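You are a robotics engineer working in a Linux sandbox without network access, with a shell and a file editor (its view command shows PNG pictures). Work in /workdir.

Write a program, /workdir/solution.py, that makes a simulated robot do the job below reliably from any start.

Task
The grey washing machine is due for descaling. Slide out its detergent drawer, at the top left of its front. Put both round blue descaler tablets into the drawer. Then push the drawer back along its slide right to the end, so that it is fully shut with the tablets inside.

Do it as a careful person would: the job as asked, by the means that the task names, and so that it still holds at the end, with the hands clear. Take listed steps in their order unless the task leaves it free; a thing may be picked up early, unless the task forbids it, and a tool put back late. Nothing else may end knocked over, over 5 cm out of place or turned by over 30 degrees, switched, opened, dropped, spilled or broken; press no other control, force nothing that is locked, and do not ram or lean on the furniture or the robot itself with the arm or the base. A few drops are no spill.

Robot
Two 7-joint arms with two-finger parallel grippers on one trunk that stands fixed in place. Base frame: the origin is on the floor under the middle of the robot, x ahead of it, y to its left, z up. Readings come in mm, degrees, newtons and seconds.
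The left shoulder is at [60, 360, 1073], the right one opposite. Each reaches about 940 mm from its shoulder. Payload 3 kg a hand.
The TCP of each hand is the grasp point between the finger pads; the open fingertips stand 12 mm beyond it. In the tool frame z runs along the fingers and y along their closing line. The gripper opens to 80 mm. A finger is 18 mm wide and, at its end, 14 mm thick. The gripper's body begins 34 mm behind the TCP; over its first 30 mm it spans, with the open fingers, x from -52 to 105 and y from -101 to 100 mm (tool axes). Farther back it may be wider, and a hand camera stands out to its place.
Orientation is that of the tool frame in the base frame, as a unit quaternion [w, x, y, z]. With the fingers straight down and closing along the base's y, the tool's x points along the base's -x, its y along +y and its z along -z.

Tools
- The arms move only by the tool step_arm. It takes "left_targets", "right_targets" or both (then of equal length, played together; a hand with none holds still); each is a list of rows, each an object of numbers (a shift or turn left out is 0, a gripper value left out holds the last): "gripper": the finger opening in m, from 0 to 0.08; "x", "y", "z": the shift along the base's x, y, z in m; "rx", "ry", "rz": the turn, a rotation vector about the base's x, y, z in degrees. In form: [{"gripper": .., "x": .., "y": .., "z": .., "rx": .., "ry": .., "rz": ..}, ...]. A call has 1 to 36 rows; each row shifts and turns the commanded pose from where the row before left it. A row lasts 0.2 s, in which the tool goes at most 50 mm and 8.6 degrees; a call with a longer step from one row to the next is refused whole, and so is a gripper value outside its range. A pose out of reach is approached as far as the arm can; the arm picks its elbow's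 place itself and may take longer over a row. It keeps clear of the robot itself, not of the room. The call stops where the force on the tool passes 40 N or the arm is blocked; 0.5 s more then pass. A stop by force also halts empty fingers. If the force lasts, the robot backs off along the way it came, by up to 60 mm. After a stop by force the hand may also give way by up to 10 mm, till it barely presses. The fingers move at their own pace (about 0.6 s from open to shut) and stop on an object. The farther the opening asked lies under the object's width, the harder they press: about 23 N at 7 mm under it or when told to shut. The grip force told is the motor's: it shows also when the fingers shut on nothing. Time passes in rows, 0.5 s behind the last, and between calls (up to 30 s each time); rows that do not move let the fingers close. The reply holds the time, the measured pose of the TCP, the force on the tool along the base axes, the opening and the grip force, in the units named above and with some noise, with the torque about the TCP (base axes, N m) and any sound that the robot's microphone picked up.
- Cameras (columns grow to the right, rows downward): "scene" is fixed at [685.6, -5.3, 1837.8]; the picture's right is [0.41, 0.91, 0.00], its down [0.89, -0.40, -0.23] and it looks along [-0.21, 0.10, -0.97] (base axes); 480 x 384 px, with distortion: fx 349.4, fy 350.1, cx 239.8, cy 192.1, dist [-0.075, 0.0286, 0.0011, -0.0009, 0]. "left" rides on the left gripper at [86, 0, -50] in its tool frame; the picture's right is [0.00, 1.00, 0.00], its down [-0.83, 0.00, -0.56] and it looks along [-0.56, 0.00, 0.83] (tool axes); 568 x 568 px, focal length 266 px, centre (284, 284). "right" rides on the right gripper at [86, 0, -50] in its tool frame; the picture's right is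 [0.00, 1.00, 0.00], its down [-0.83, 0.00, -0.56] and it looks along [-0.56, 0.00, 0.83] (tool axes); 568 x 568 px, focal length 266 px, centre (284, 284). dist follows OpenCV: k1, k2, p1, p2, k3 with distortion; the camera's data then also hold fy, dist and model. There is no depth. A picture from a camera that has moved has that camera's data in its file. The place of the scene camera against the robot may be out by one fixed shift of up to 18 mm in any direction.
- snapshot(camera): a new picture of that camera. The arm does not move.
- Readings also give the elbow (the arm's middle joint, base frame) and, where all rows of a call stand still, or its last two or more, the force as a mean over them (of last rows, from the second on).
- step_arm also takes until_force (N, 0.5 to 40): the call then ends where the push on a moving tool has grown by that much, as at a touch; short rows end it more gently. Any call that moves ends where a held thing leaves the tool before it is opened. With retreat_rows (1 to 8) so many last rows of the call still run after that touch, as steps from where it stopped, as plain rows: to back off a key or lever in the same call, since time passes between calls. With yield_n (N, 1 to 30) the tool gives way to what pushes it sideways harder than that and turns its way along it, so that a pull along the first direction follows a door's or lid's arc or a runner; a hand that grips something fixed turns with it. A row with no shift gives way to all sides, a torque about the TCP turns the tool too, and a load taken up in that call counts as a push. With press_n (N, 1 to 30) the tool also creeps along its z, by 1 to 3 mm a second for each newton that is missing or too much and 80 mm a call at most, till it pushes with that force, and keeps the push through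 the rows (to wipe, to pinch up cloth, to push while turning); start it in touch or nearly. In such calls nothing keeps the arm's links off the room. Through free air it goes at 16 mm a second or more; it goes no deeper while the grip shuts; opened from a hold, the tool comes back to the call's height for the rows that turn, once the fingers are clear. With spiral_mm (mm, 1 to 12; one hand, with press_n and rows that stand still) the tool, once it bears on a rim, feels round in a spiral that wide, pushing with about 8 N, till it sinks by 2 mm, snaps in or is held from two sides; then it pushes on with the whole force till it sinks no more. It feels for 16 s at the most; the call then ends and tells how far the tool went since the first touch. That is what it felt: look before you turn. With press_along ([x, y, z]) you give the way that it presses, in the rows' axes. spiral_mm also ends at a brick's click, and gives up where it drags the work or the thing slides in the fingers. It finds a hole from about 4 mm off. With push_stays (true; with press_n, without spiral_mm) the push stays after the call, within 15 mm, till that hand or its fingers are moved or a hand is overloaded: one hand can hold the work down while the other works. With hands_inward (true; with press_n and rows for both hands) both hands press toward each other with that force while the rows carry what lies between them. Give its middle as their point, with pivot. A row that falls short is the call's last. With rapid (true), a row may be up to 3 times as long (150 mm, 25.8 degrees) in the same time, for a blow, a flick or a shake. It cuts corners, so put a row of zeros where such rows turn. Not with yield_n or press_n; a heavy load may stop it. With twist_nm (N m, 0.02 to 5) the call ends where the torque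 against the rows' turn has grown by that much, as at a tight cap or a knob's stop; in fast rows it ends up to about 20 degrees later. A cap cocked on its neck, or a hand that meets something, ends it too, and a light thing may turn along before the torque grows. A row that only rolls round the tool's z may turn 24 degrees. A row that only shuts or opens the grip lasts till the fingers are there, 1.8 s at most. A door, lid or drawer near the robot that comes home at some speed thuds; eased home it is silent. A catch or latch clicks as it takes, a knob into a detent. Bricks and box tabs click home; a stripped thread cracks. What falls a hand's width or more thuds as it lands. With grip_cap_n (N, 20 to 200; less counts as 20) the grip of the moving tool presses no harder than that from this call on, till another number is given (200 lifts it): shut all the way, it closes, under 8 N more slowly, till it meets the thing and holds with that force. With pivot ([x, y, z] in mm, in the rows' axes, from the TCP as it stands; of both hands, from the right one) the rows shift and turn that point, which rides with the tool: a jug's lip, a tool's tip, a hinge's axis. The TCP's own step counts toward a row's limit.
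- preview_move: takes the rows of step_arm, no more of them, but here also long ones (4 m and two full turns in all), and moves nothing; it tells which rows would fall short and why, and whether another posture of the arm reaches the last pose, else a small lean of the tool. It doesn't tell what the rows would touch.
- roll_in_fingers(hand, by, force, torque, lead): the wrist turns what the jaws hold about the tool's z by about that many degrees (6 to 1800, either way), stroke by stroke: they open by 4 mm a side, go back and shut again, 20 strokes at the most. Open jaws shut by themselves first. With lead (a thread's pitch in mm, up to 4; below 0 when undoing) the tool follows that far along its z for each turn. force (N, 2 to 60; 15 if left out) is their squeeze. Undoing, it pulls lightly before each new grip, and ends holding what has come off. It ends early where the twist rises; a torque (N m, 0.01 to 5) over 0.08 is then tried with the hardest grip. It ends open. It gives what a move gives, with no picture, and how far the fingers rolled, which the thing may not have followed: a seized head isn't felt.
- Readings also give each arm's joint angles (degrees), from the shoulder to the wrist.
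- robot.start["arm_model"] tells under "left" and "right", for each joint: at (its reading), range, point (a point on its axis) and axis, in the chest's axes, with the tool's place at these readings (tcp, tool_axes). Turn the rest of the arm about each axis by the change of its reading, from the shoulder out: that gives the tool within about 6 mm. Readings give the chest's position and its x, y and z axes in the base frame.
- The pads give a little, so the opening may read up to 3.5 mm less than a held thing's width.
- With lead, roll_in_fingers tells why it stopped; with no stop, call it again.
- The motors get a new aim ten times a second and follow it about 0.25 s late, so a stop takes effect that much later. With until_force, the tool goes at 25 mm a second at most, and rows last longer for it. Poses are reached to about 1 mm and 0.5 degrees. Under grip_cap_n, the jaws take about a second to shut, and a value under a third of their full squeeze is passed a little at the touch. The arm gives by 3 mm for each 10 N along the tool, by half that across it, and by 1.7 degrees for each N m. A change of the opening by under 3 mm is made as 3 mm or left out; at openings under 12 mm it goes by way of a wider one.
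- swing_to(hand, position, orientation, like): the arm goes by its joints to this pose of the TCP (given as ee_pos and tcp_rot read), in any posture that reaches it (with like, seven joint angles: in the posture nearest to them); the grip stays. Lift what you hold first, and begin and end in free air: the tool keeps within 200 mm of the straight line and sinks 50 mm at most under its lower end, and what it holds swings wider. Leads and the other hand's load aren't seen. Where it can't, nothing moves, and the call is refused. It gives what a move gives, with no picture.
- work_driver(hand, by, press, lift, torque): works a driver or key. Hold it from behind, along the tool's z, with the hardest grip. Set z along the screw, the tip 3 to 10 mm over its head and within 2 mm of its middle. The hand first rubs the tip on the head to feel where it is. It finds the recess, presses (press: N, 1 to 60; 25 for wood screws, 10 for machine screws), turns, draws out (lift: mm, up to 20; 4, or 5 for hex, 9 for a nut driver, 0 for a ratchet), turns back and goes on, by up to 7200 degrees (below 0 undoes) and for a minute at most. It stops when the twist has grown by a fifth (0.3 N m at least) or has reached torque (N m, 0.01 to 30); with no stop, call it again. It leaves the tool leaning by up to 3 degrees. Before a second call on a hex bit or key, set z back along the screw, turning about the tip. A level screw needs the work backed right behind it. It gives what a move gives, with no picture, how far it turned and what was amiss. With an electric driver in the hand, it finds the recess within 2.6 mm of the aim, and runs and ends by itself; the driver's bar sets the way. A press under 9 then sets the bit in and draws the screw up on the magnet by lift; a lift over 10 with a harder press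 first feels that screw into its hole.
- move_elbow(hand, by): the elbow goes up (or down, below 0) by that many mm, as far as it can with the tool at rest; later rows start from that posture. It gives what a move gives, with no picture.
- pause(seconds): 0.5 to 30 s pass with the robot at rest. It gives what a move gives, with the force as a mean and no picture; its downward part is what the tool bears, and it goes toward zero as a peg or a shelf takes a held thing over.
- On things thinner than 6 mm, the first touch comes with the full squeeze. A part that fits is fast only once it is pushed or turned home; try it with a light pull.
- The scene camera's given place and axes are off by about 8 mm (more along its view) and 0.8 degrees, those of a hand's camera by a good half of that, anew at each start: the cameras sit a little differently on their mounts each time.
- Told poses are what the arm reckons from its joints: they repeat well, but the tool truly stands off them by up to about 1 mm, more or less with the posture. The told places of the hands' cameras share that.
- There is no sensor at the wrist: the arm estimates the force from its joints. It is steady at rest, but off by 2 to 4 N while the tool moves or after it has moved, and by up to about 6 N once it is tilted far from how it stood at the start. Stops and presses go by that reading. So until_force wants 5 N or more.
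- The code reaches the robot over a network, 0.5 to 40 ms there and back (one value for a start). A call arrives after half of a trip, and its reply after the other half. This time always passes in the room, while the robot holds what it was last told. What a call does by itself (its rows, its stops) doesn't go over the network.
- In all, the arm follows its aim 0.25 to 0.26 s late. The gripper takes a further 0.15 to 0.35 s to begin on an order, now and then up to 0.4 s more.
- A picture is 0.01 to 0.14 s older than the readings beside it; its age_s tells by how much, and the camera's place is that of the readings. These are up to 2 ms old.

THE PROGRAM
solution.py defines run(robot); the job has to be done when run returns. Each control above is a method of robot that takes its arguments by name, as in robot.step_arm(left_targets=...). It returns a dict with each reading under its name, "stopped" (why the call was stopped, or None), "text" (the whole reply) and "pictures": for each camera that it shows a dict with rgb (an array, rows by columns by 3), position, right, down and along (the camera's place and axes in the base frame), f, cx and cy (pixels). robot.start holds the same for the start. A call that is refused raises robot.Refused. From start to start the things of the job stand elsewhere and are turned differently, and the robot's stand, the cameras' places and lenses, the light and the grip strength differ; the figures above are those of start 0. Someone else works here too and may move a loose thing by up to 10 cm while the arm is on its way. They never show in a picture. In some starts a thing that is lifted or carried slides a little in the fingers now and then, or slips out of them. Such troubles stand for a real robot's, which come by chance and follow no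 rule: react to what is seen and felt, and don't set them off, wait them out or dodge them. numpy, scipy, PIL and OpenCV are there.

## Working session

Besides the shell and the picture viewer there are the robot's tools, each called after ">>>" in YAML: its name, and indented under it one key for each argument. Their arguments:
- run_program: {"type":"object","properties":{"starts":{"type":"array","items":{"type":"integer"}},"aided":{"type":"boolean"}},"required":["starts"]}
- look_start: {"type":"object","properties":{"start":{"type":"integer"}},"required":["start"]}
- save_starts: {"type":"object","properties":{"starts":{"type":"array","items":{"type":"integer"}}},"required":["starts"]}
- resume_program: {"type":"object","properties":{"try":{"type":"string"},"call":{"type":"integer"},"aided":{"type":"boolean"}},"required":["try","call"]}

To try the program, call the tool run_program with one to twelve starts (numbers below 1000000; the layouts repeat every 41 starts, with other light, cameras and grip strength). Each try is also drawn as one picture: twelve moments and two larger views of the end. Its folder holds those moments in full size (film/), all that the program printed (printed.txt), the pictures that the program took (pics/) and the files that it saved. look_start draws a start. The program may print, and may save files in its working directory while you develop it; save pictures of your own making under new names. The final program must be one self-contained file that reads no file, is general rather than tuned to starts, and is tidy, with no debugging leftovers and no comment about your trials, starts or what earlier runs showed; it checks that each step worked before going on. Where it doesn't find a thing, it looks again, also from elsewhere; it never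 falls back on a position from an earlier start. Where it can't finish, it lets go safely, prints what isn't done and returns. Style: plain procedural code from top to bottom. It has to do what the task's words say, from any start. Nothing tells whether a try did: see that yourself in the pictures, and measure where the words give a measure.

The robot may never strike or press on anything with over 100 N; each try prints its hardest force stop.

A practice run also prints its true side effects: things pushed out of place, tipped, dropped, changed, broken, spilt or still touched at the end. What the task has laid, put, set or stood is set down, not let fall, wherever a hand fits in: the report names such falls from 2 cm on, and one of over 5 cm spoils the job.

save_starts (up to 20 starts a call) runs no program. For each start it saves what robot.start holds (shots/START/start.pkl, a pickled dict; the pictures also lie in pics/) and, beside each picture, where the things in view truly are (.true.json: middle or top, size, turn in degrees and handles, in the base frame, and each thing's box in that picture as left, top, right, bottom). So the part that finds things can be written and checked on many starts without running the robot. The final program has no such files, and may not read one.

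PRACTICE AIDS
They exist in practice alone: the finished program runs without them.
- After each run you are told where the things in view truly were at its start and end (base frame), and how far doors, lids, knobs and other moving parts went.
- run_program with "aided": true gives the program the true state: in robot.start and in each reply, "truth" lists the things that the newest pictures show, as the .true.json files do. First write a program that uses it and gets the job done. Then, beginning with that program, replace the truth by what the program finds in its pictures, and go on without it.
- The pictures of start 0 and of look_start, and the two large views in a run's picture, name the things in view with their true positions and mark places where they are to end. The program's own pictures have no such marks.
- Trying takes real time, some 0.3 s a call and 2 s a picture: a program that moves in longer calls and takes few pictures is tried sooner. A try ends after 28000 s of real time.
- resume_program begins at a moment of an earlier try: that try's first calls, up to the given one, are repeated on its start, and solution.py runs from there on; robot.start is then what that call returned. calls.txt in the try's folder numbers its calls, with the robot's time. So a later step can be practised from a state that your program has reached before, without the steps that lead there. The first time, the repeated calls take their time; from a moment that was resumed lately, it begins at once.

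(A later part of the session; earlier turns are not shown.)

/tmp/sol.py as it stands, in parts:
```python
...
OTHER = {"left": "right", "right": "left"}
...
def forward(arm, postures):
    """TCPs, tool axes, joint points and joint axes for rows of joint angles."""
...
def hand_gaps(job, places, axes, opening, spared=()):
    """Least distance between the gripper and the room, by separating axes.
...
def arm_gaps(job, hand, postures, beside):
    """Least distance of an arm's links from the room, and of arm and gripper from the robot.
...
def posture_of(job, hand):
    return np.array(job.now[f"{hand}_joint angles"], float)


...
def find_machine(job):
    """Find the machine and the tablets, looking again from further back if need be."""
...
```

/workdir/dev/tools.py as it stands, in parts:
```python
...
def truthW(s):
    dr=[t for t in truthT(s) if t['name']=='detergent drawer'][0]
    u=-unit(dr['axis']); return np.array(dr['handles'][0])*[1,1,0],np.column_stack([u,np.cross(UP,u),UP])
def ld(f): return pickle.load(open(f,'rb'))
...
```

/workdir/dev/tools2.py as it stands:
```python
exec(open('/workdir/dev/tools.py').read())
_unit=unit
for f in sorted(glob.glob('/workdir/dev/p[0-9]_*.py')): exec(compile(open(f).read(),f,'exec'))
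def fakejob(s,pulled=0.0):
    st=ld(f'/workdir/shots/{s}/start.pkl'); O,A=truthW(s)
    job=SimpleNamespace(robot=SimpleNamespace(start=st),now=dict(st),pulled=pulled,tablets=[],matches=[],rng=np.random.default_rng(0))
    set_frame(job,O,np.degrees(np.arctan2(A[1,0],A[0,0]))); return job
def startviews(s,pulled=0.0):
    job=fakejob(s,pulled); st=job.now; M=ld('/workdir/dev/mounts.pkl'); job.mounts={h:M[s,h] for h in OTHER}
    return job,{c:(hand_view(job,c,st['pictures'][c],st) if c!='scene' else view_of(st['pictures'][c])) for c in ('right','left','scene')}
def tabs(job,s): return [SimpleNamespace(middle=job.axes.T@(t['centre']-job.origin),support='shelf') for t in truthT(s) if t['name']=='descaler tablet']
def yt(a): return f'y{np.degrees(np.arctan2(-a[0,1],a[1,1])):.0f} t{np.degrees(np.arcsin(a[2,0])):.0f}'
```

>>> run_program:
  starts: [26,11,32]

```text
start 26: the program ran to its end; ended at 201 s after 94 calls; force stops 0; side effects: none; picture: runs/013_start26/film.png
truly, at the start (base frame, mm): detergent drawer middle [766.0, -17.0, 763.0], slid to 0.0 (shut 0.0, open 164.0); descaler tablet middle [639.0, -387.0, 966.0], turned -8.0 degrees; descaler tablet middle [487.0, -489.0, 966.0], turned -79.0 degrees; microwave time dial middle [653.0, -311.0, 1108.0], turned to 0.0 degrees (shut 0.0, open 300.0); bag clip jaw middle [730.0, -300.0, 1232.0], turned to -0.0 degrees (shut 0.0, open 120.0); bag clip middle [730.0, -299.0, 1225.0], turned -133.0 degrees; washroom door middle [455.0, 544.0, 998.0], turned to 0.0 degrees (shut 0.0, open 88.0); microwave start button middle [646.0, -329.0, 1048.0], slid to -0.0 (shut 0.0, open 3.0); microwave stop button middle [671.0, -304.0, 1048.0], slid to -0.0 (shut 0.0, open 3.0); microwave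 door release button middle [656.0, -314.0, 1005.0], slid to -0.0 (shut 0.0, open 10.0); air freshener pot middle [569.0, -541.0, 990.0], turned -135.0 degrees; white storage tub middle [850.0, -330.0, 1289.0], turned -137.0 degrees; pothos plant middle [657.0, -603.0, 1116.0], turned -135.0 degrees; microwave door middle [822.0, -169.0, 1098.0], turned to 0.0 degrees (shut 0.0, open 88.0); laundry soap bottle middle [476.0, -606.0, 916.0], turned -125.0 degrees; dish rag middle [417.0, -520.0, 843.0], its own corners [[417.0, -474.0, 837.0], [310.0, -520.0, 838.0], [418.0, -620.0, 837.0], [509.0, -534.0, 838.0]], 75% lying open
truly, at the end (base frame, mm): detergent drawer middle [766.0, -17.0, 763.0], slid to -0.0 (shut 0.0, open 164.0); washing machine power button middle [647.0, -53.0, 742.0], slid to -0.0 (shut 0.0, open 3.0); washing machine programme dial middle [588.0, -90.0, 792.0], turned to 0.0 degrees (shut 0.0, open 250.0); microwave door middle [822.0, -169.0, 1098.0], turned to 0.0 degrees (shut 0.0, open 88.0); microwave door release button middle [656.0, -314.0, 1005.0], slid to -0.0 (shut 0.0, open 10.0); microwave stop button middle [671.0, -304.0, 1048.0], slid to -0.0 (shut 0.0, open 3.0); microwave start button middle [646.0, -329.0, 1048.0], slid to -0.0 (shut 0.0, open 3.0); microwave time dial middle [653.0, -311.0, 1108.0], turned to 0.0 degrees (shut 0.0, open 300.0)
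truly, parts that move: detergent drawer slides from 0 (shut) to 164 (open) mm: 0 at the start, 0 to 157.1 on the way, -0 at the end; microwave time dial turns from 0 (shut) to 300 (open) degrees: 0 at the start, 0 to 0 on the way, 0 at the end; bag clip jaw turns from 0 (shut) to 120 (open) degrees: -0 at the start, -0 to -0 on the way, -0 at the end; washroom door turns from 0 (shut) to 88 (open) degrees: 0 at the start, 0 to 0 on the way, 0 at the end; microwave start button slides from 0 (shut) to 3 (open) mm: -0 at the start, -0 to -0 on the way, -0 at the end; microwave stop button slides from 0 (shut) to 3 (open) mm: -0 at the start, -0 to -0 on the way, -0 at the end; microwave door release button slides from 0 (shut) to 10 (open) mm: -0 at the start, -0 to -0 on the way, -0 at the end; microwave door turns from 0 (shut) to 88 (open) degrees: 0 at the start, 0 to 0 on the way, 0 at the end
 F[-0.2  1.2  1.4] g30.3/34 arm22 j41  
73 step_ r  [-35.1 -22.5 776.7] F[0.1 1.  1.6] g40.5/0 arm22 j41  
74 step_ r above [-34.5 -22.8 903.9] F[ 1.   0.7 -0.2] g40.5/0 arm110 j44  
  [note_tablets 0.1s] frame [701.6  47.4] -45.08 tray[-42.2 -28.4]0.95 tray[-69.8   6. ]0.92
  [slide_plans 0.8s] left 8 cost 47 y13 t-54 l-12 > y13 t-54 l-12 [-36.3   6.8 842.6]
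  [slide_plans 1.3s] right 8 cost 36 y49 t-18 l-28 > y49 t-18 l-28 [-26.7   1.9 857.7]
76 step_ r  [-35.1 -22.6 903.8] F[1.1 0.9 0. ] g0.0/24 arm110 j44  
  [route 0.1s] right 2 legs, goal 0 [ 64.  57. -17.  67. -21.  67.  55.]
77 swing r  [-34.3   9.1 936.5] F[-0.3  0.4 -0.3] g0.0/24 arm95 j40 dq1  
78 swing r  [-183.7    2.4  857.7] F[-0.6 -1.1  1.6] g0.0/24 arm97 j36 dq1  
  [take_up 10.2s] from actual posture: 44 planned 44
79 step_ r entry [-184.2    1.7  858.1] F[-0.6 -2.   0.4] g0.0/23 arm99 j37  
80 step_ r before [-158.8   -0.2  820. ] F[-1.2 -1.5  1.4] g0.0/24 arm98 j38  
81 step_ r slid [  1.4   0.6 820.1] F[-2.  -1.3  2.4] g0.0/24 arm52 j40  
82 step_ r slid [ 19.1   0.7 820.4] F[-25.9 -10.4   1.9] g0.0/24 arm61 j40  
83 step_ r  [ 14.9   0.8 820.3] F[-6.9 -2.6 -0.6] g0.0/23 arm70 j40  
84 step_ r  [ -6.5   1.7 857.6] F[-0.4 -0.4  0. ] g0.0/24 arm93 j42  
  [drawer_in 0.0s] seen -2.0 believed 1.0
  [slide_plans 0.6s] left 8 cost 45 y-20 t-36 l11 > y-20 t-36 l11 [-27.6  -8.  853.4]
  [slide_plans 0.7s] right 8 cost 35 y-179 t57 l-22 > y-179 t57 l-22 [-36.8  18.7 835.8]
  [route 0.1s] right 1 legs, goal 3 [ 47.  52. -10.  74. -29.  56.  11.]
86 swing r  [-15.1   0.4 859.7] F[-1.1 -0.3  0.3] g0.0/24 arm95 j43 dq0  
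87 swing r  [-23.6   0.4 864.3] F[-0.6 -0.8  0.2] g0.0/24 arm98 j44 dq0  
  [take_up 6.7s] from actual posture: 44 planned 44
88 step_ r entry [-23.7   0.4 864.2] F[-0.6 -0.8  0.3] g0.0/24 arm98 j44  
89 step_ r before [ -1.    0.5 825.6] F[-0.4 -0.3  1.3] g0.0/24 arm83 j42  
90 step_ r slid [  4.8   0.6 825.9] F[-1.1 -0.9  0.7] g0.0/24 arm78 j42  
91 step_ r slid [ 16.1   0.1 825.6] F[-4.4 -3.8  1.1] g0.0/23 arm69 j42 stopped in row 32 (right hand): the force on the tool changed by as much as was asked; the commanded pose now lies on the row's line, as far along as the tool got 
92 step_ r  [  3.5  -0.5 825.6] F[ 1.6 -1.2  0.7] g0.0/24 arm79 j43  
93 step_ r  [-20.5   0.  864.2] F[-0.4 -0.4  0.1] g0.0/24 arm99 j44  
  [drawer_in 0.0s] seen -1.0 believed 0.0
Both tablets are in the drawer and it is shut.
  [route 4.4s] right NONE
  [route 5.1s] right NONE
  [route 4.8s] right NONE

start 11: the program ran to its end; ended at 292 s after 137 calls; force stops 0; side effects: none; picture: runs/013_start11/film.png
truly, at the start (base frame, mm): detergent drawer middle [978.0, 195.0, 763.0], slid to 0.0 (shut 0.0, open 164.0); descaler tablet middle [769.0, -127.0, 966.0], turned 35.0 degrees; descaler tablet middle [692.0, -274.0, 966.0], turned 128.0 degrees; microwave time dial middle [865.0, -98.0, 1108.0], turned to 0.0 degrees (shut 0.0, open 300.0); microwave start button middle [858.0, -117.0, 1048.0], slid to -0.0 (shut 0.0, open 3.0)
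truly, at the end (base frame, mm): detergent drawer middle [978.0, 195.0, 763.0], slid to 0.0 (shut 0.0, open 164.0)
truly, parts that move: detergent drawer slides from 0 (shut) to 164 (open) mm: 0 at the start, 0 to 158.3 on the way, 0 at the end; microwave time dial turns from 0 (shut) to 300 (open) degrees: 0 at the start, 0 to 0 on the way, 0 at the end; microwave start button slides from 0 (shut) to 3 (open) mm: -0 at the start, -0 to -0 on the way, -0 at the end; washing machine programme dial turns from 0 (shut) to 250 (open) degrees: 0 at the start, 0 to 0 on the way, 0 at the end; microwave stop button slides from 0 (shut) to 3 (open) mm: -0 at the start, -0 to -0 on the way, -0 at the end; microwave door release button slides from 0 (shut) to 10 (open) mm: -0 at the start, -0 to -0 on the way, -0 at the end; washing machine start button slides from 0 (shut) to 3 (open) mm: -0 at the start, -0 to -0 on the way, -0 at the end; washing machine power button slides from 0 (shut) to 3 (open) mm: -0 at the start, -0 to -0 on the way, -0 at the end
 lifted [  95.9 -159.4  903.4] F[-0.7  0.3  0.9] g30.6/27 arm91 j31  
113 step_ l clear [  62.4 -191.5  907.5] F[-2.8  2.6  0.3] g30.6/27 arm120 j50  
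114 step_ l turned [  63.1 -191.   910.2] F[-1.2  0.4 -0.6] g30.6/27 arm98 j32  
115 step_ l out [  82.4 -191.5  910.3] F[-1.8  0.8  0.5] g30.6/27 arm82 j22  
116 step_ l down [  81.6 -182.2  912.3] F[-0.8  0.9 -0.1] g30.3/26 arm102 j34  
117 step_ l over [ 69.1 -20.7 911.5] F[-1.4  2.1  0.8] g30.3/26 arm112 j16  
118 step_ l above [-49.9 -15.6 912.5] F[ 0.4  1.5 -0.8] g30.3/26 arm119 j17  
119 step_ l low [-49.6 -14.8 773.4] F[-1.3  1.4  1.1] g30.3/26 arm39 j11  
120 step_ l  [-50.6 -15.2 773.7] F[ 0.1  2.3 -0.4] g40.3/0 arm38 j12  
121 step_ l above [-49.6 -15.4 911.7] F[-3.2  0.1  1. ] g40.3/0 arm119 j18  
  [note_tablets 0.1s] frame [913.6 260.4] -44.96 tray[-63.1 -24.5]0.85 tray[-81.5  -4.7]0.73
  [slide_plans 0.9s] left 8 cost 37 y-179 t66 l-7 > y-179 t66 l-7 [-37.4  18.2 835.2]
  [slide_plans 0.0s] right none
123 step_ l  [-50.  -15.7 911.6] F[-3.1 -0.1  1.4] g0.0/19 arm120 j18  
  [route 0.2s] left 2 legs, goal 3 [-16.  41.  14. 100.  62.  22. -52.]
124 swing l  [-50.  -37.5 925.6] F[-0.6  1.3 -1.3] g0.0/20 arm106 j27 dq2  
125 swing l  [-77.8 -22.  902.5] F[-4.7  1.2 -0.3] g0.0/20 arm85 j48 dq0  
126 swing l  [-188.3    5.4  855.1] F[-1.1  3.7  0.2] g0.0/19 arm111 j55 dq1  
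  [take_up 10.6s] from actual posture: 44 planned 44
127 step_ l entry [-189.1    4.9  855.1] F[-3.2  3.9 -1.2] g0.0/20 arm111 j55  
128 step_ l before [-160.3    8.3  820.8] F[-3.   0.6  0.6] g0.0/20 arm104 j51  
129 step_ l slid [  2.6   8.1 820.7] F[-4.9  3.7  0.2] g0.0/20 arm42 j24  
130 step_ l slid [ 17.4   8.2 821. ] F[-15.6  -3.5   2.3] g0.0/19 arm47 j16 stopped in row 25 (left hand): the force on the tool changed by as much as was asked; the commanded pose now lies on the row's line, as far along as the tool got 
131 step_ l  [  4.6   8.2 820.8] F[-0.6  3.3  0.3] g0.0/19 arm84 j24  
132 step_ l  [-24.1   4.7 854.2] F[-2.8  1.2  0.1] g0.0/20 arm103 j38  
  [drawer_in 0.0s] seen 0.0 believed 0.0
Both tablets are in the drawer and it is shut.
  [route 0.1s] left 2 legs, goal 0 [-13. -47. -13. 140.  -0.  97.   6.]
134 swing l  [-110.   -21.7 1033.5] F[-1.1  2.3  1.1] g0.0/20 arm124 j58 dq1  
135 swing l  [-274.   -86.2 1151. ] F[-0.4  1.  -0.7] g0.0/19 arm184 j67 dq3  
136 swing l  [-449.  -163.4 1200.8] F[-2.5  1.5  1.2] g0.0/20 arm189 j51 dq1  
137 swing l  [-589.5 -279.1 1190.4] F[-3.6  3.5  0.1] g0.0/20 arm166 j34 dq0

start 32: the program ran to its end; ended at 33 s after 2 calls; force stops 0; side effects: none; picture: runs/013_start32/film.png
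truly, at the start (base frame, mm): detergent drawer middle [554.0, 430.0, 763.0], slid to 0.0 (shut 0.0, open 164.0); descaler tablet middle [647.0, 16.0, 966.0], turned 140.0 degrees; descaler tablet middle [645.0, -93.0, 966.0], turned -102.0 degrees; microwave time dial middle [681.0, 142.0, 1108.0], turned to 0.0 degrees (shut 0.0, open 300.0); microwave start button middle [689.0, 124.0, 1048.0], slid to -0.0 (shut 0.0, open 3.0); microwave stop button middle [689.0, 160.0, 1048.0], slid to -0.0 (shut 0.0, open 3.0); microwave door release button middle [685.0, 142.0, 1005.0], slid to -0.0 (shut 0.0, open 10.0); bag clip middle [728.0, 205.0, 1225.0], turned -88.0 degrees; bag clip jaw middle [728.0, 204.0, 1232.0], turned to -0.0 degrees (shut 0.0, open 120.0); microwave door middle [701.0, 362.0, 1098.0], turned to 0.0 degrees (shut 0.0, open 88.0); air freshener pot middle [785.0, -80.0, 990.0], turned -90.0 degrees; tub lid middle [770.0, 482.0, 1226.0], turned -87.0 degrees; dish rag middle [662.0, -173.0, 843.0], its own corners [[630.0, -140.0, 837.0], [587.0, -249.0, 838.0], [734.0, -243.0, 837.0], [738.0, -118.0, 838.0]], 75% lying open; plastic chopping board middle [795.0, 570.0, 1108.0], turned -90.0 degrees; pothos plant middle [890.0, -62.0, 1116.0], turned -90.0 degrees; laundry soap bottle middle [765.0, -192.0, 916.0], turned -80.0 degrees
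truly, at the end (base frame, mm): detergent drawer middle [554.0, 430.0, 763.0], slid to 0.0 (shut 0.0, open 164.0); descaler tablet middle [647.0, 16.0, 966.0], turned 140.0 degrees; descaler tablet middle [645.0, -93.0, 966.0], turned -102.0 degrees; microwave door middle [701.0, 362.0, 1098.0], turned to 0.0 degrees (shut 0.0, open 88.0); tub lid middle [770.0, 482.0, 1226.0], turned -87.0 degrees; bag clip middle [728.0, 205.0, 1225.0], turned -88.0 degrees; bag clip jaw middle [728.0, 204.0, 1232.0], turned to -0.0 degrees (shut 0.0, open 120.0); microwave time dial middle [681.0, 142.0, 1108.0], turned to 0.0 degrees (shut 0.0, open 300.0); plastic chopping board middle [795.0, 570.0, 1108.0], turned -90.0 degrees; microwave stop button middle [689.0, 160.0, 1048.0], slid to -0.0 (shut 0.0, open 3.0); dish rag middle [662.0, -173.0, 843.0], its own corners [[630.0, -140.0, 837.0], [587.0, -249.0, 838.0], [734.0, -243.0, 837.0], [738.0, -118.0, 838.0]], 75% lying open
truly, parts that move: detergent drawer slides from 0 (shut) to 164 (open) mm: 0 at the start, 0 to 0 on the way, 0 at the end; microwave time dial turns from 0 (shut) to 300 (open) degrees: 0 at the start, 0 to 0 on the way, 0 at the end; microwave start button slides from 0 (shut) to 3 (open) mm: -0 at the start, -0 to -0 on the way, -0 at the end; microwave stop button slides from 0 (shut) to 3 (open) mm: -0 at the start, -0 to -0 on the way, -0 at the end; microwave door release button slides from 0 (shut) to 10 (open) mm: -0 at the start, -0 to -0 on the way, -0 at the end; bag clip jaw turns from 0 (shut) to 120 (open) degrees: -0 at the start, -0 to -0 on the way, -0 at the end; microwave door turns from 0 (shut) to 88 (open) degrees: 0 at the start, 0 to 0 on the way, 0 at the end
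5 432. ] 0.00 shelf[ 184.4 -415.4]0.96 shelf[ 182.2 -524.2]0.95
  [handle_plans 1.0s] left none
  [handle_plans 0.6s] right none
  [handle_plans 0.5s] left none
  [handle_plans 0.5s] right none
  [handle_plans 0.5s] left none
  [handle_plans 0.6s] right none
  [handle_plans 0.5s] left none
  [handle_plans 0.6s] right 8 cost 85 y-90 t12 l70 > y-90 t12 l70 [-105.   -50.3  791.1]
  [route 3.5s] left NONE
  [route 3.7s] left NONE
  [route 3.5s] left NONE
  [handle_plans 0.5s] left none
  [handle_plans 0.6s] right none
  [handle_plans 0.5s] left none
  [handle_plans 0.6s] right none
  [handle_plans 0.5s] left none
  [handle_plans 0.6s] right 2 cost 114 y-90 t13 l69 > y-90 t13 l69 [-119.4  -57.7  791.3]
  [route 3.5s] left NONE
  [route 3.4s] left NONE
  [route 3.5s] left NONE
  [handle_plans 0.5s] left none
  [handle_plans 0.6s] right none
  [handle_plans 0.5s] left none
  [handle_plans 0.6s] right none
  [handle_plans 0.5s] left none
  [handle_plans 0.6s] right 3 cost 111 y-90 t11 l72 > y-90 t11 l72 [-120.8  -49.5  789.5]
  [route 3.9s] left NONE
  [route 3.4s] left NONE
  [route 3.3s] left NONE
  [handle_plans 0.5s] left none
  [handle_plans 0.5s] right none
  [handle_plans 0.4s] left none
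  [handle_plans 0.5s] right none
  [handle_plans 0.4s] left none
  [handle_plans 0.5s] right 2 cost 119 y-90 t8 l76 > y-90 t8 l76 [-121.   -58.5  786.9]
  [route 3.3s] left NONE
  [route 3.2s] left NONE
  [route 3.2s] left NONE
  [handle_plans 0.5s] left none
  [handle_plans 0.6s] right none
  [handle_plans 0.4s] left none
  [handle_plans 0.5s] right none
  [handle_plans 0.4s] left none
  [handle_plans 0.9s] right 1 cost 116 y-90 t12 l71 > y-90 t12 l71 [-118.8  -59.8  789.7]
  [route 5.1s] left NONE
  [route 5.2s] left NONE
  [route 3.2s] left NONE
  [handle_plans 0.5s] left none
  [handle_plans 0.5s] right none
  [handle_plans 0.5s] left none
  [handle_plans 0.5s] right none
  [handle_plans 0.5s] left none
  [handle_plans 0.6s] right 3 cost 117 y-90 t13 l70 > y-90 t13 l70 [-118.2  -52.1  789.8]
  [route 3.1s] left NONE
  [route 3.2s] left NONE
  [route 3.1s] left NONE
Stopped: the drawer could not be slid out. Not done: slide out the drawer, put both tablets in, shut the drawer.
  [route 3.2s] left NONE
  [route 3.1s] left NONE
  [route 3.0s] left NONE
  [route 0.1s] right 1 legs, goal 0 [ -7. -34.  -5. 145.  -1.  65.   8.]
1 swing r  [  56.3 -677.1 1168.3] F[2.7 1.  0.2] g79.9/0 arm193 j51 dq1  
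2 swing r  [ -28.1 -872.4 1117.7] F[ 0.7 -0.7 -0.6] g79.9/0 arm204 j29 dq0
```

```bash
cd /workdir && cat > dev/t24.py <<'EOF'
exec(open('dev/tools2.py').read())
import sys
np.set_printoptions(precision=0)
for s in map(int,sys.argv[1:]):
    st=ld(f'/workdir/shots/{s}/start.pkl'); O,A=truthW(s)
    job = SimpleNamespace(robot=SimpleNamespace(start=st), now=dict(st), rng=np.random.default_rng(0), pulled=0.0, tablets=[], released=0, rests={})
    find_machine(job)
    for h in OTHER:
        q0,q1=posture_of(job,h),job.rests[h]; Q=np.linspace(q0,q1,12); b=posture_of(job,OTHER[h])
        tcp,tool,_,_=forward(job.arms[h],Q)
        print(s,h,q0,'->',q1,tcp[-1]); print('   arm',arm_gaps(job,h,Q,b),'hand',hand_gaps(job,tcp,tool,80))
EOF
export OMP_NUM_THREADS=1 OPENBLAS_NUM_THREADS=1; python dev/t24.py 32 26; grep -v "swing\|route" runs/013_start26/printed.txt | sed -n 14,75p | cut -c1-135
```

```text
32 left [ -9. -40.  -3. 135.  -2.  84. -12.] -> [-141.  -13.  -30.  110.  -11.   94.    0.] [-858.  -48. 1200.]
   arm [  88.   -3.  -81. -154. -144. -155. -167. -167. -170.  -95.  -26.   61.] hand [  34.  -48. -124. -181. -169. -147. -146. -149. -169. -109.  -22.   86.]
32 right [ 36.  -0.   5. 101.   0.  79.  41.] -> [ -7. -34.  -5. 145.  -1.  65.   8.] [ -28. -872. 1118.]
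   arm [195. 194. 192. 191. 191. 192. 194. 197. 201. 206. 212. 203.] hand [162. 142. 137. 152. 198. 246. 292. 285. 279. 271. 287. 301.]
26 left [-27. -47.  -3. 147.  -2.  80. -29.] -> [-117.  -10.  -29.  155.   -8.   83.    6.] [-892. -285.  924.]
   arm [ 40.  10.  -6.  -7.   6.  33.  68. 117. 110. 104.  98.  92.] hand [  3.   1.   1.  10.   1.  24.  45.  73. 125. 184. 236. 286.]
26 right [ -2. -11.  -1. 105.  -0.  85.  -3.] -> [-119.  -11.  -23.  133.   17.   99.    2.] [ -138. -1071.  1061.]
   arm [ 73.  50.  34.  26.  32.  65. 121. 197. 207. 211. 215. 205.] hand [ 26.   4.   5.  42.  70.  89. 125. 179. 248. 322. 399. 478.]
  [drawer_in 0.0s] seen None believed 157.0
  [carry_plans 0.5s] left none
  [carry_plans 12.9s] right 8 cost 109 y-32 t-11 l0 > y4 t9 l0 [-66.7   5.3 764. ]
19 step_ r  [-205.6  -29.5  787.4] F[-1.7 -1.6 -0.3] g49.5/0 arm95 j22  
  [take_up 24.5s] from actual posture: 25 planned 25
25 step_ r entry [ 191.7 -523.4 1007.4] F[0.8 1.1 1.3] g49.5/0 arm101 j23  
26 step_ r hover [ 225.  -528.6 1002.7] F[0.  0.1 1.8] g49.5/0 arm68 j27  
  [note_tablets 0.1s] frame [701.   47.7] -44.92 shelf[ 224.  -528.2]0.91 shelf[ 261.8 -350.7]0.98
28 step_ r touch [ 223.6 -528.4  974.8] F[ 0.6 -0.6  0.3] g49.5/0 arm70 j25  
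29 step_ r  [ 223.5 -528.1  974.8] F[-0.1  0.6  1.1] g30.3/34 arm70 j25  
30 step_ r lifted [ 221.4 -526.6 1002.2] F[ 0.1 -0.4  0. ] g30.3/34 arm72 j27  
31 step_ r clear [ 185.9 -518.9 1014.8] F[1.1 0.5 1. ] g30.3/34 arm105 j23  
32 step_ r turned [ 186.3 -519.2 1018.2] F[ 0.8 -0.   0.9] g30.3/34 arm70 j29  
33 step_ r out [  69.7 -450.2 1017. ] F[0.5 0.8 1. ] g30.3/34 arm123 j24  
34 step_ r down [  71.2 -333.6  909.9] F[ 0.2 -0.5  0.7] g30.3/34 arm60 j31  
35 step_ r over [ 73.2 -15.7 909.9] F[1.  0.4 0.7] g30.3/34 arm59 j40  
36 step_ r above [-67.2   4.7 909.7] F[0.4 1.3 0.7] g30.3/34 arm90 j38  
37 step_ r low [-67.3   5.1 761. ] F[1.1 0.6 0.1] g30.3/34 arm36 j34  
38 step_ r  [-67.2   5.1 761.2] F[0.9 1.3 0.1] g40.2/0 arm36 j34  
39 step_ r above [-66.6   5.3 908.7] F[0.8 0.8 0.7] g40.2/0 arm91 j38  
  [note_tablets 0.1s] frame [701.7  47.5] -44.99 tray[-69.   6.]0.88 shelf[ 261.8 -350.7]0.98
  [carry_plans 0.0s] left none
  [carry_plans 0.0s] right none
  [carry_plans 0.0s] left none
  [carry_plans 0.0s] right none
  [drag_plans 1.0s] left none
  [drag_plans 2.0s] right 8 cost 79 y101 t-30 l0 > y101 t-30 l0 [ 157.6 -412.2 1017.9]
41 step_ r  [-67.2   5.1 908.8] F[0.8 0.9 1. ] g80.1/0 arm92 j38  
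  [take_up 25.3s] from actual posture: 33 planned 33
49 step_ r entry [ 107.3 -370.  1056.4] F[1.3 0.1 1.5] g80.1/0 arm101 j25  
50 step_ r hover [ 212.9 -368.9 1014.2] F[-0.1  0.   0.7] g80.1/0 arm32 j38  
  [note_tablets 0.0s] frame [701.9  47.3] -45.00 shelf[ 262.  -356.8]0.87 tray[-69.   6.]0.88
52 step_ r touch [ 212.9 -368.   987.4] F[ 0.6 -0.3  5.1] g79.8/0 arm34 j38  
53 step_ r drawn [ 158.6 -417.8  987.3] F[2.8 2.7 9. ] g80.1/0 arm94 j24  
54 step_ r  [ 156.6 -419.1 1013.9] F[2.  0.1 1.2] g80.1/0 arm93 j24  
  [note_tablets 0.0s] frame [701.9  47.3] -45.00 shelf[ 206.2 -407. ]0.87 tray[-69.   6.]0.88
  [carry_plans 4.7s] left 8 cost 192 y5 t-38 l0 > y-3 t-4 l0 [-52.8 -15.3 774. ]
  [carry_plans 9.2s] right 8 cost 154 y47 t0 l0 > y22 t8 l1 [-35.1 -22.7 780. ]
56 step_ r  [ 156.7 -419.3 1013.6] F[1.9 0.1 1.3] g50.1/0 arm93 j24  
  [take_up 25.7s] from actual posture: 29 planned 29
60 step_ r entry [ 190.1 -438.1 1042.9] F[0.2 0.4 1.2] g50.1/0 arm66 j38  
61 step_ r hover [ 206.3 -407.3 1002.1] F[-0.4  0.1 -0.2] g50.1/0 arm31 j41  
  [note_tablets 0.0s] frame [701.4  47.5] -45.05 shelf[ 205.8 -403.2]0.96 tray[-69.   6.]0.88
63 step_ r touch [ 206.4 -403.   973. ] F[1.1 0.6 0.3] g50.1/0 arm27 j40  
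64 step_ r  [ 206.4 -403.   973.1] F[1.1 0.6 0.3] g30.3/34 arm27 j40  
65 step_ r lifted [ 205.4 -403.3 1001.1] F[0.8 1.  0.3] g30.3/34 arm27 j41  
66 step_ r clear [ 185.7 -400.6 1013.9] F[0.7 0.4 0. ] g30.3/34 arm32 j40  
67 step_ r turned [ 186.2 -400.4 1013.3] F[ 1.2  0.6 -0.1] g30.3/34 arm27 j41  
68 step_ r out [  72.3 -399.6 1013.8] F[0.1 0.8 1.3] g30.3/34 arm86 j31  
69 step_ r down [  73.8 -309.   904. ] F[1.2 1.1 2. ] g30.3/34 arm52 j40  
70 step_ r over [ 74.5 -63.8 904.1] F[1.4 1.  0.7] g30.3/34 arm52 j47  
71 step_ r above [-34.8 -22.8 902.9] F[ 2.  -0.1 -0.4] g30.3/34 arm111 j44  
72 step_ r low [-35.1 -22.5 776.7] F[-0.2  1.2  1.4] g30.3/34 arm22 j41  
73 step_ r  [-35.1 -22.5 776.7] F[0.1 1.  1.6] g40.5/0 arm22 j41  
74 step_ r above [-34.5 -22.8 903.9] F[ 1.   0.7 -0.2] g40.5/0 arm110 j44  
  [note_tablets 0.1s] frame [701.6  47.4] -45.08 tray[-42.2 -28.4]0.95 tray[-69.8   6. ]0.92
  [slide_plans 0.8s] left 8 cost 47 y13 t-54 l-12 > y13 t-54 l-12 [-36.3   6.8 842.6]
  [slide_plans 1.3s] right 8 cost 36 y49 t-18 l-28 > y49 t-18 l-28 [-26.7   1.9 857.7]
76 step_ r  [-35.1 -22.6 903.8] F[1.1 0.9 0. ] g0.0/24 arm110 j44  
  [take_up 10.2s] from actual posture: 44 planned 44
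79 step_ r entry [-184.2    1.7  858.1] F[-0.6 -2.   0.4] g0.0/23 arm99 j37  
80 step_ r before [-158.8   -0.2  820. ] F[-1.2 -1.5  1.4] g0.0/24 arm98 j38  
```

```bash
cd /workdir && ls dev && wc -l dev/p*.py && cat dev/build.sh && cat dev/p1_model.py
```

```text
base.py
build.sh
dbg.py
e1.py
e2.py
e3.py
e4.py
kin.py
mkviews.py
mounts.pkl
p1_model.py
p2_vision.py
p3_machine.py
p4_plan.py
p5_job.py
t1.py
t10.py
t11.py
t11b.py
t12.py
t13.py
t14.py
t15.py
t16.py
t17.py
t18.py
t19.py
t2.py
t20.py
t21.py
t22.py
t23.py
t24.py
t3.py
t4.py
t5.py
t6.py
t7.py
t8.py
t9.py
tools.py
tools2.py
  255 dev/p1_model.py
  184 dev/p2_vision.py
  104 dev/p3_machine.py
  335 dev/p4_plan.py
  360 dev/p5_job.py
 1238 total
#!/bin/bash
cd /workdir/dev
cat p1_model.py p2_vision.py p3_machine.py p4_plan.py p5_job.py > /tmp/sol.py
[ "$1" = dbg ] && cat dbg.py >> /tmp/sol.py
python -m py_compile /tmp/sol.py && cp /tmp/sol.py ../solution.py && wc -l ../solution.py
"""Put two descaler tablets into the detergent drawer of the washing machine and shut it.

The work is planned in the machine's frame, which is found in the pictures of each run: its
origin is on the floor under the middle of the shut drawer's handle, u runs into the machine,
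v to the left and z up. Lengths are in mm, angles in degrees, boxes (u0, u1, v0, v1, z0, z1).
A seventh number rounds a box off sideways by that radius, which also gives upright cylinders.
"""
from types import SimpleNamespace

import cv2
import numpy as np
from scipy.ndimage import gaussian_filter1d
from scipy.optimize import minimize
from scipy.sparse.csgraph import dijkstra
from scipy.spatial.transform import Rotation

U, V, UP = np.eye(3)
OTHER = {"left": "right", "right": "left"}

HANDLE, HANDLE_THICKNESS = np.array([0.0, 0.0, 778.0]), 12.0
SLIDE = 164.0
TRAY_FLOOR = 731.0
TABLETS, TABLET_RADIUS, TABLET_HEIGHT = 2, 16.0, 13.0

FURNITURE = {
    "machine": (35, 640, -497, 97, 0, 862),
    "shelf": (158, 700, -547, 160, 920, 960),
    "counter": (85, 700, -2000, -540, 0, 838),
    "side panel": (90, 700, -540, -497, 0, 920),
    "dial": (2, 35, -210, -146, 760, 824),
    "buttons": (26, 35, -254, -96, 728, 756),
    "porthole": (-25, 35, -450, 50, 200, 718),
    "microwave": (226, 620, -328, 115, 960, 1232),
    "microwave controls": (212, 226, -318, -222, 985, 1200),
    "tubs": (280, 620, -310, 100, 1222, 1380),
    "board": (195, 470, 128, 160, 960, 1258),
    "air freshener": (323, 323, -510, -510, 960, 1020, 32),
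    "plant pot": (428, 428, -492, -492, 960, 1100, 68),
    "leaves": (428, 428, -492, -492, 1085, 1271, 108),
    "bottle": (265, 342, -654, -592, 838, 1000),
    "sink wall": (420, 700, -2000, -600, 838, 2500),
    "wall": (-2000, 700, 156, 400, 0, 2500),
    "door frame": (-110, 0, 148, 160, 0, 2500),
    "door handle": (-900, -730, 100, 160, 1020, 1090),
    "overhead": (-2000, 700, -2000, 400, 1720, 2500),
}
DRAWER = {
    "drawer front": (35, 49, -84, 84, 722, 836),
    "tray front": (49, 57, -70, 70, 725, 791),
    "tray right": (49, 245, -70, -67, 725, 791),
    "tray left": (49, 245, 67, 70, 725, 791),
    "tray": (57, 245, -67, 67, 725, TRAY_FLOOR),
    "handle": (-6, 35, -70, 70, 772, 784),
}
ELBOW_STRAIGHT = 30.0
ROBOT_PLATE = (-185, 185, -490, 490, 690, 742)
ROBOT_MAST = (-170, -90, -40, 40, 742, 2000)
HAND = [
    (-18, 18, -103, 103, -108, -34),
    (-25, 25, -70, 70, -108, -65),
    (-32, 32, -32, 32, -112, -88),
    (-18, 18, -93, 93, -148, -108),
    (-52, -28, -18, 18, -81, -45),
    (88, 103, -13, 13, -60, -49),
    (77, 112, -13, 13, -83, -60),
    (30, 80, -6, 6, -98, -70),
]


class Unfinished(Exception):
    """The job cannot be carried on."""


# ---------------------------------------------------------------- geometry

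def unit(vector):
    return np.asarray(vector, float) / np.linalg.norm(vector, axis=-1, keepdims=True)


def turn(axis, degrees):
    return Rotation.from_rotvec(np.multiply.outer(np.radians(degrees), axis)).as_matrix()


def downward(yaw, tilt, lean=0.0):
    """Tool axes, fingers down: the camera toward -u turned by yaw, the camera's side raised by
    tilt, and the fingers' closing line tipped by lean."""
    return turn(UP, yaw) @ np.diag([-1.0, 1.0, -1.0]) @ turn(V, tilt) @ turn(U, lean)


def turn_between(first, last):
    """The rotation vector, in radians, that takes axes to others."""
    return Rotation.from_matrix(last @ np.swapaxes(first, -1, -2)).as_rotvec()


def grid(*ranges):
    return np.stack(np.meshgrid(*ranges, indexing="ij"), -1).reshape(-1, len(ranges))


def measures(boxes):
    """Middles, half sizes and rounding radii of boxes."""
    numbers = np.array([(*box, 0)[:7] for box in boxes], float)
    low, high = numbers[:, 0:6:2], numbers[:, 1:6:2]
    return (low + high) / 2, (high - low) / 2, numbers[:, 6]


def obstacles(job):
    """The named boxes of the room, with the drawer as it now stands."""
    drawer = {name: (box[0] - job.pulled, box[1] - job.pulled, *box[2:])
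              for name, box in DRAWER.items()}
    tablets = {f"tablet {number}": (u, u, v, v, z - TABLET_HEIGHT / 2, z + TABLET_HEIGHT / 2,
                                    TABLET_RADIUS)
               for number, (u, v, z) in enumerate(tablet.middle for tablet in job.tablets)}
    return {**FURNITURE, **drawer, **tablets}


def altered(job, **changes):
    """The job's state as it would be after the changes."""
    return SimpleNamespace(**{**vars(job), **changes})


# ---------------------------------------------------------------- the arms' model

def arm_model(job, hand):
    """Joint axes and tool of an arm at its first readings, in the machine's frame."""
    start = job.robot.start
    model = start["arm_model"][hand]
    axes = job.axes.T @ np.array(start["chest axes"]).T
    chest = job.axes.T @ (np.array(start["chest position"]) - job.origin)
    limits = np.array(model["range"]).T
    limits[0, 3] = ELBOW_STRAIGHT
    return SimpleNamespace(
        at=np.array(model["at"]), limits=limits,
        points=np.array(model["point"]) @ axes.T + chest, lines=unit(model["axis"]) @ axes.T,
        tcp=axes @ model["tcp"] + chest, tool=axes @ np.array(model["tool_axes"]).T,
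        inward=1 if hand == "right" else -1)


def set_frame(job, origin, yaw):
    job.origin, job.yaw, job.axes = origin, yaw, turn(UP, yaw)
    job.arms = {hand: arm_model(job, hand) for hand in OTHER}


def forward(arm, postures):
    """TCPs, tool axes, joint points and joint axes for rows of joint angles."""
    angles = np.radians(np.atleast_2d(postures) - arm.at)[:, :, None, None]
    rotation = np.tile(np.eye(3), (len(angles), 1, 1))
    shift = np.zeros((len(angles), 3))
    points, lines = np.zeros((2, len(angles), 7, 3))
    for i in range(7):
        points[:, i] = rotation @ arm.points[i] + shift
        lines[:, i] = rotation @ arm.lines[i]
        skew = np.cross(np.eye(3), arm.lines[i])
        rotation = rotation @ (np.eye(3) + np.sin(angles[:, i]) * skew
                               + (1 - np.cos(angles[:, i])) * (skew @ skew))
        shift = points[:, i] - rotation @ arm.points[i]
    return rotation @ arm.tcp + shift, rotation @ arm.tool, points, lines


def inverse(arm, place, axes, postures, steps):
    """Bring postures to tool poses by least joint motion; also tell which of them got there."""
    postures = np.array(np.atleast_2d(postures), float)
    for _ in range(steps):
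        tcp, tool, points, lines = forward(arm, postures)
        error = np.hstack([(place - tcp) / 200, turn_between(tool, axes)])
        jacobian = np.concatenate([np.cross(lines, tcp[:, None] - points) / 200, lines], 2)
        square = jacobian.transpose(0, 2, 1) @ jacobian + 2e-3 * np.eye(6)
        change = np.degrees(jacobian @ np.linalg.solve(square, error[..., None]))[..., 0]
        change /= np.maximum(1, np.abs(change).max(1, keepdims=True) / 25)
        postures = np.clip(postures + change, arm.limits[0] + 3, arm.limits[1] - 3)
    return postures, np.abs(error).max(1) < 4e-3


def arm_balls(arm, postures):
    """Balls that cover an arm: middles and radii. The last four stand for the gripper."""
    tcp, tool, points, lines = forward(arm, postures)
    shoulder, upper, elbow, wrist = (points[:, i] for i in (1, 2, 3, 4))
    forearm = lines[:, 4] * ((wrist - elbow) * lines[:, 4]).sum(1, keepdims=True)
    bow = arm.inward * lines[:, 5]
    balls = [(shoulder + side * 55 * lines[:, 1], 75) for side in (-1, 1)]
    balls += [(shoulder - drop * UP, 80) for drop in (130, 260)]
    balls += [(shoulder + part * (upper - shoulder), 68) for part in (0.35, 0.6, 0.8)]
    balls += [(elbow + side * 50 * lines[:, 3], 66) for side in (-1, 1)]
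    balls += [(wrist - part * forearm, 64) for part in (0.85, 0.7, 0.55)]
    balls += [(wrist - part * forearm + out * bow, 52)
              for part, out in ((0.4, 55), (0.25, 70), (0.12, 75))]
    balls += [(wrist + out * bow, 56) for out in (0, 40, 78)]
    balls += [(tcp - back * tool[:, :, 2], 49) for back in (135, 175, 215, 258)]
    balls += [(tcp + tool @ np.array(at, float), radius) for at, radius in (
        ((0, -62, -80), 62), ((0, 62, -80), 62), ((85, 0, -65), 30), ((0, 0, -35), 55))]
    return np.stack([ball[0] for ball in balls], 1), np.array([ball[1] for ball in balls], float)


def ball_gaps(middles, radii, boxes):
    """Least distance between each row of balls and the boxes."""
    def corner(a, b):
        return np.where((a > 0) & (b > 0), np.hypot(a, b), np.maximum(a, b))

    centres, halves, rounds = measures(boxes)
    u, v, z = np.moveaxis(np.abs(middles[:, :, None] - centres) - halves, 3, 0)
    return (corner(corner(u, v) - rounds, z) - radii[:, None]).min((1, 2))


def hand_gaps(job, places, axes, opening, spared=()):
    """Least distance between the gripper and the room, by separating axes.

    The fingers may come near the boxes that are named in spared.
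    """
    inner = opening / 2
    fingers = [(-9.5, 9.5, *sorted((side * inner, side * (inner + thick))), *reach)
               for side in (-1, 1)
               for thick, reach in ((14, (-6, 12)), (20, (-15, -6)), (26, (-34, -15)))]
    room = {name: box for name, box in obstacles(job).items()
            if name == "machine" or ball_gaps(places[None], np.full(len(places), 230), [box]) < 0}
    part_middles, part_halves, _ = measures(fingers + HAND)
    centres, halves, rounds = measures(room.values())
    fixed = np.vstack([turn(UP, np.arange(0, 180, 22.5 if rounds.any() else 90)) @ U, UP])
    grace = np.zeros((len(part_middles), len(room)))
    grace[:len(fingers), [name in spared for name in room]] = 100
    gaps = []
    for first in range(0, len(places), 200):
        place, tool = places[first:first + 200], axes[first:first + 200]
        own = tool.transpose(0, 2, 1)
        crossed = np.cross(np.eye(3)[None, :, None], own[:, None]).reshape(-1, 9, 3)
        ways = np.concatenate([np.tile(fixed, (len(own), 1, 1)), own, unit(crossed + 1e-6)], 1)
        extent = np.abs(ways) @ halves.T + np.hypot(ways[..., :1], ways[..., 1:2]) * rounds
        part_at = ways @ (place[:, :, None] + tool @ part_middles.T)
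        apart = (np.abs(part_at[..., None] - (ways @ centres.T)[:, :, None])
                 - (np.abs(ways @ tool) @ part_halves.T)[..., None] - extent[:, :, None])
        gaps.append((apart.max(1) + grace).min((1, 2)))
    return np.concatenate(gaps)


def arm_gaps(job, hand, postures, beside):
    """Least distance of an arm's links from the room, and of arm and gripper from the robot.

    The other arm is taken to stand in the posture beside.
    """
    middles, radii = arm_balls(job.arms[hand], postures)
    theirs, their_radii = arm_balls(job.arms[OTHER[hand]], beside)

    def between(a, a_radii, b, b_radii):
        distance = np.linalg.norm(a[:, :, None] - b[:, None], axis=3)
        return (distance - a_radii[:, None] - b_radii).min((1, 2))

    return np.min([
        ball_gaps(middles[:, 4:-4], radii[4:-4], obstacles(job).values()),
        ball_gaps(middles[:, 4:] @ job.axes.T + job.origin, radii[4:], [ROBOT_PLATE, ROBOT_MAST]),
        between(middles[:, 4:], radii[4:], theirs, their_radii),
        between(middles[:, -11:], radii[-11:], middles[:, :6], radii[:6])], axis=0)


def joint_room(arm, postures):
    return np.minimum(postures - arm.limits[0], arm.limits[1] - postures).min(-1)
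```

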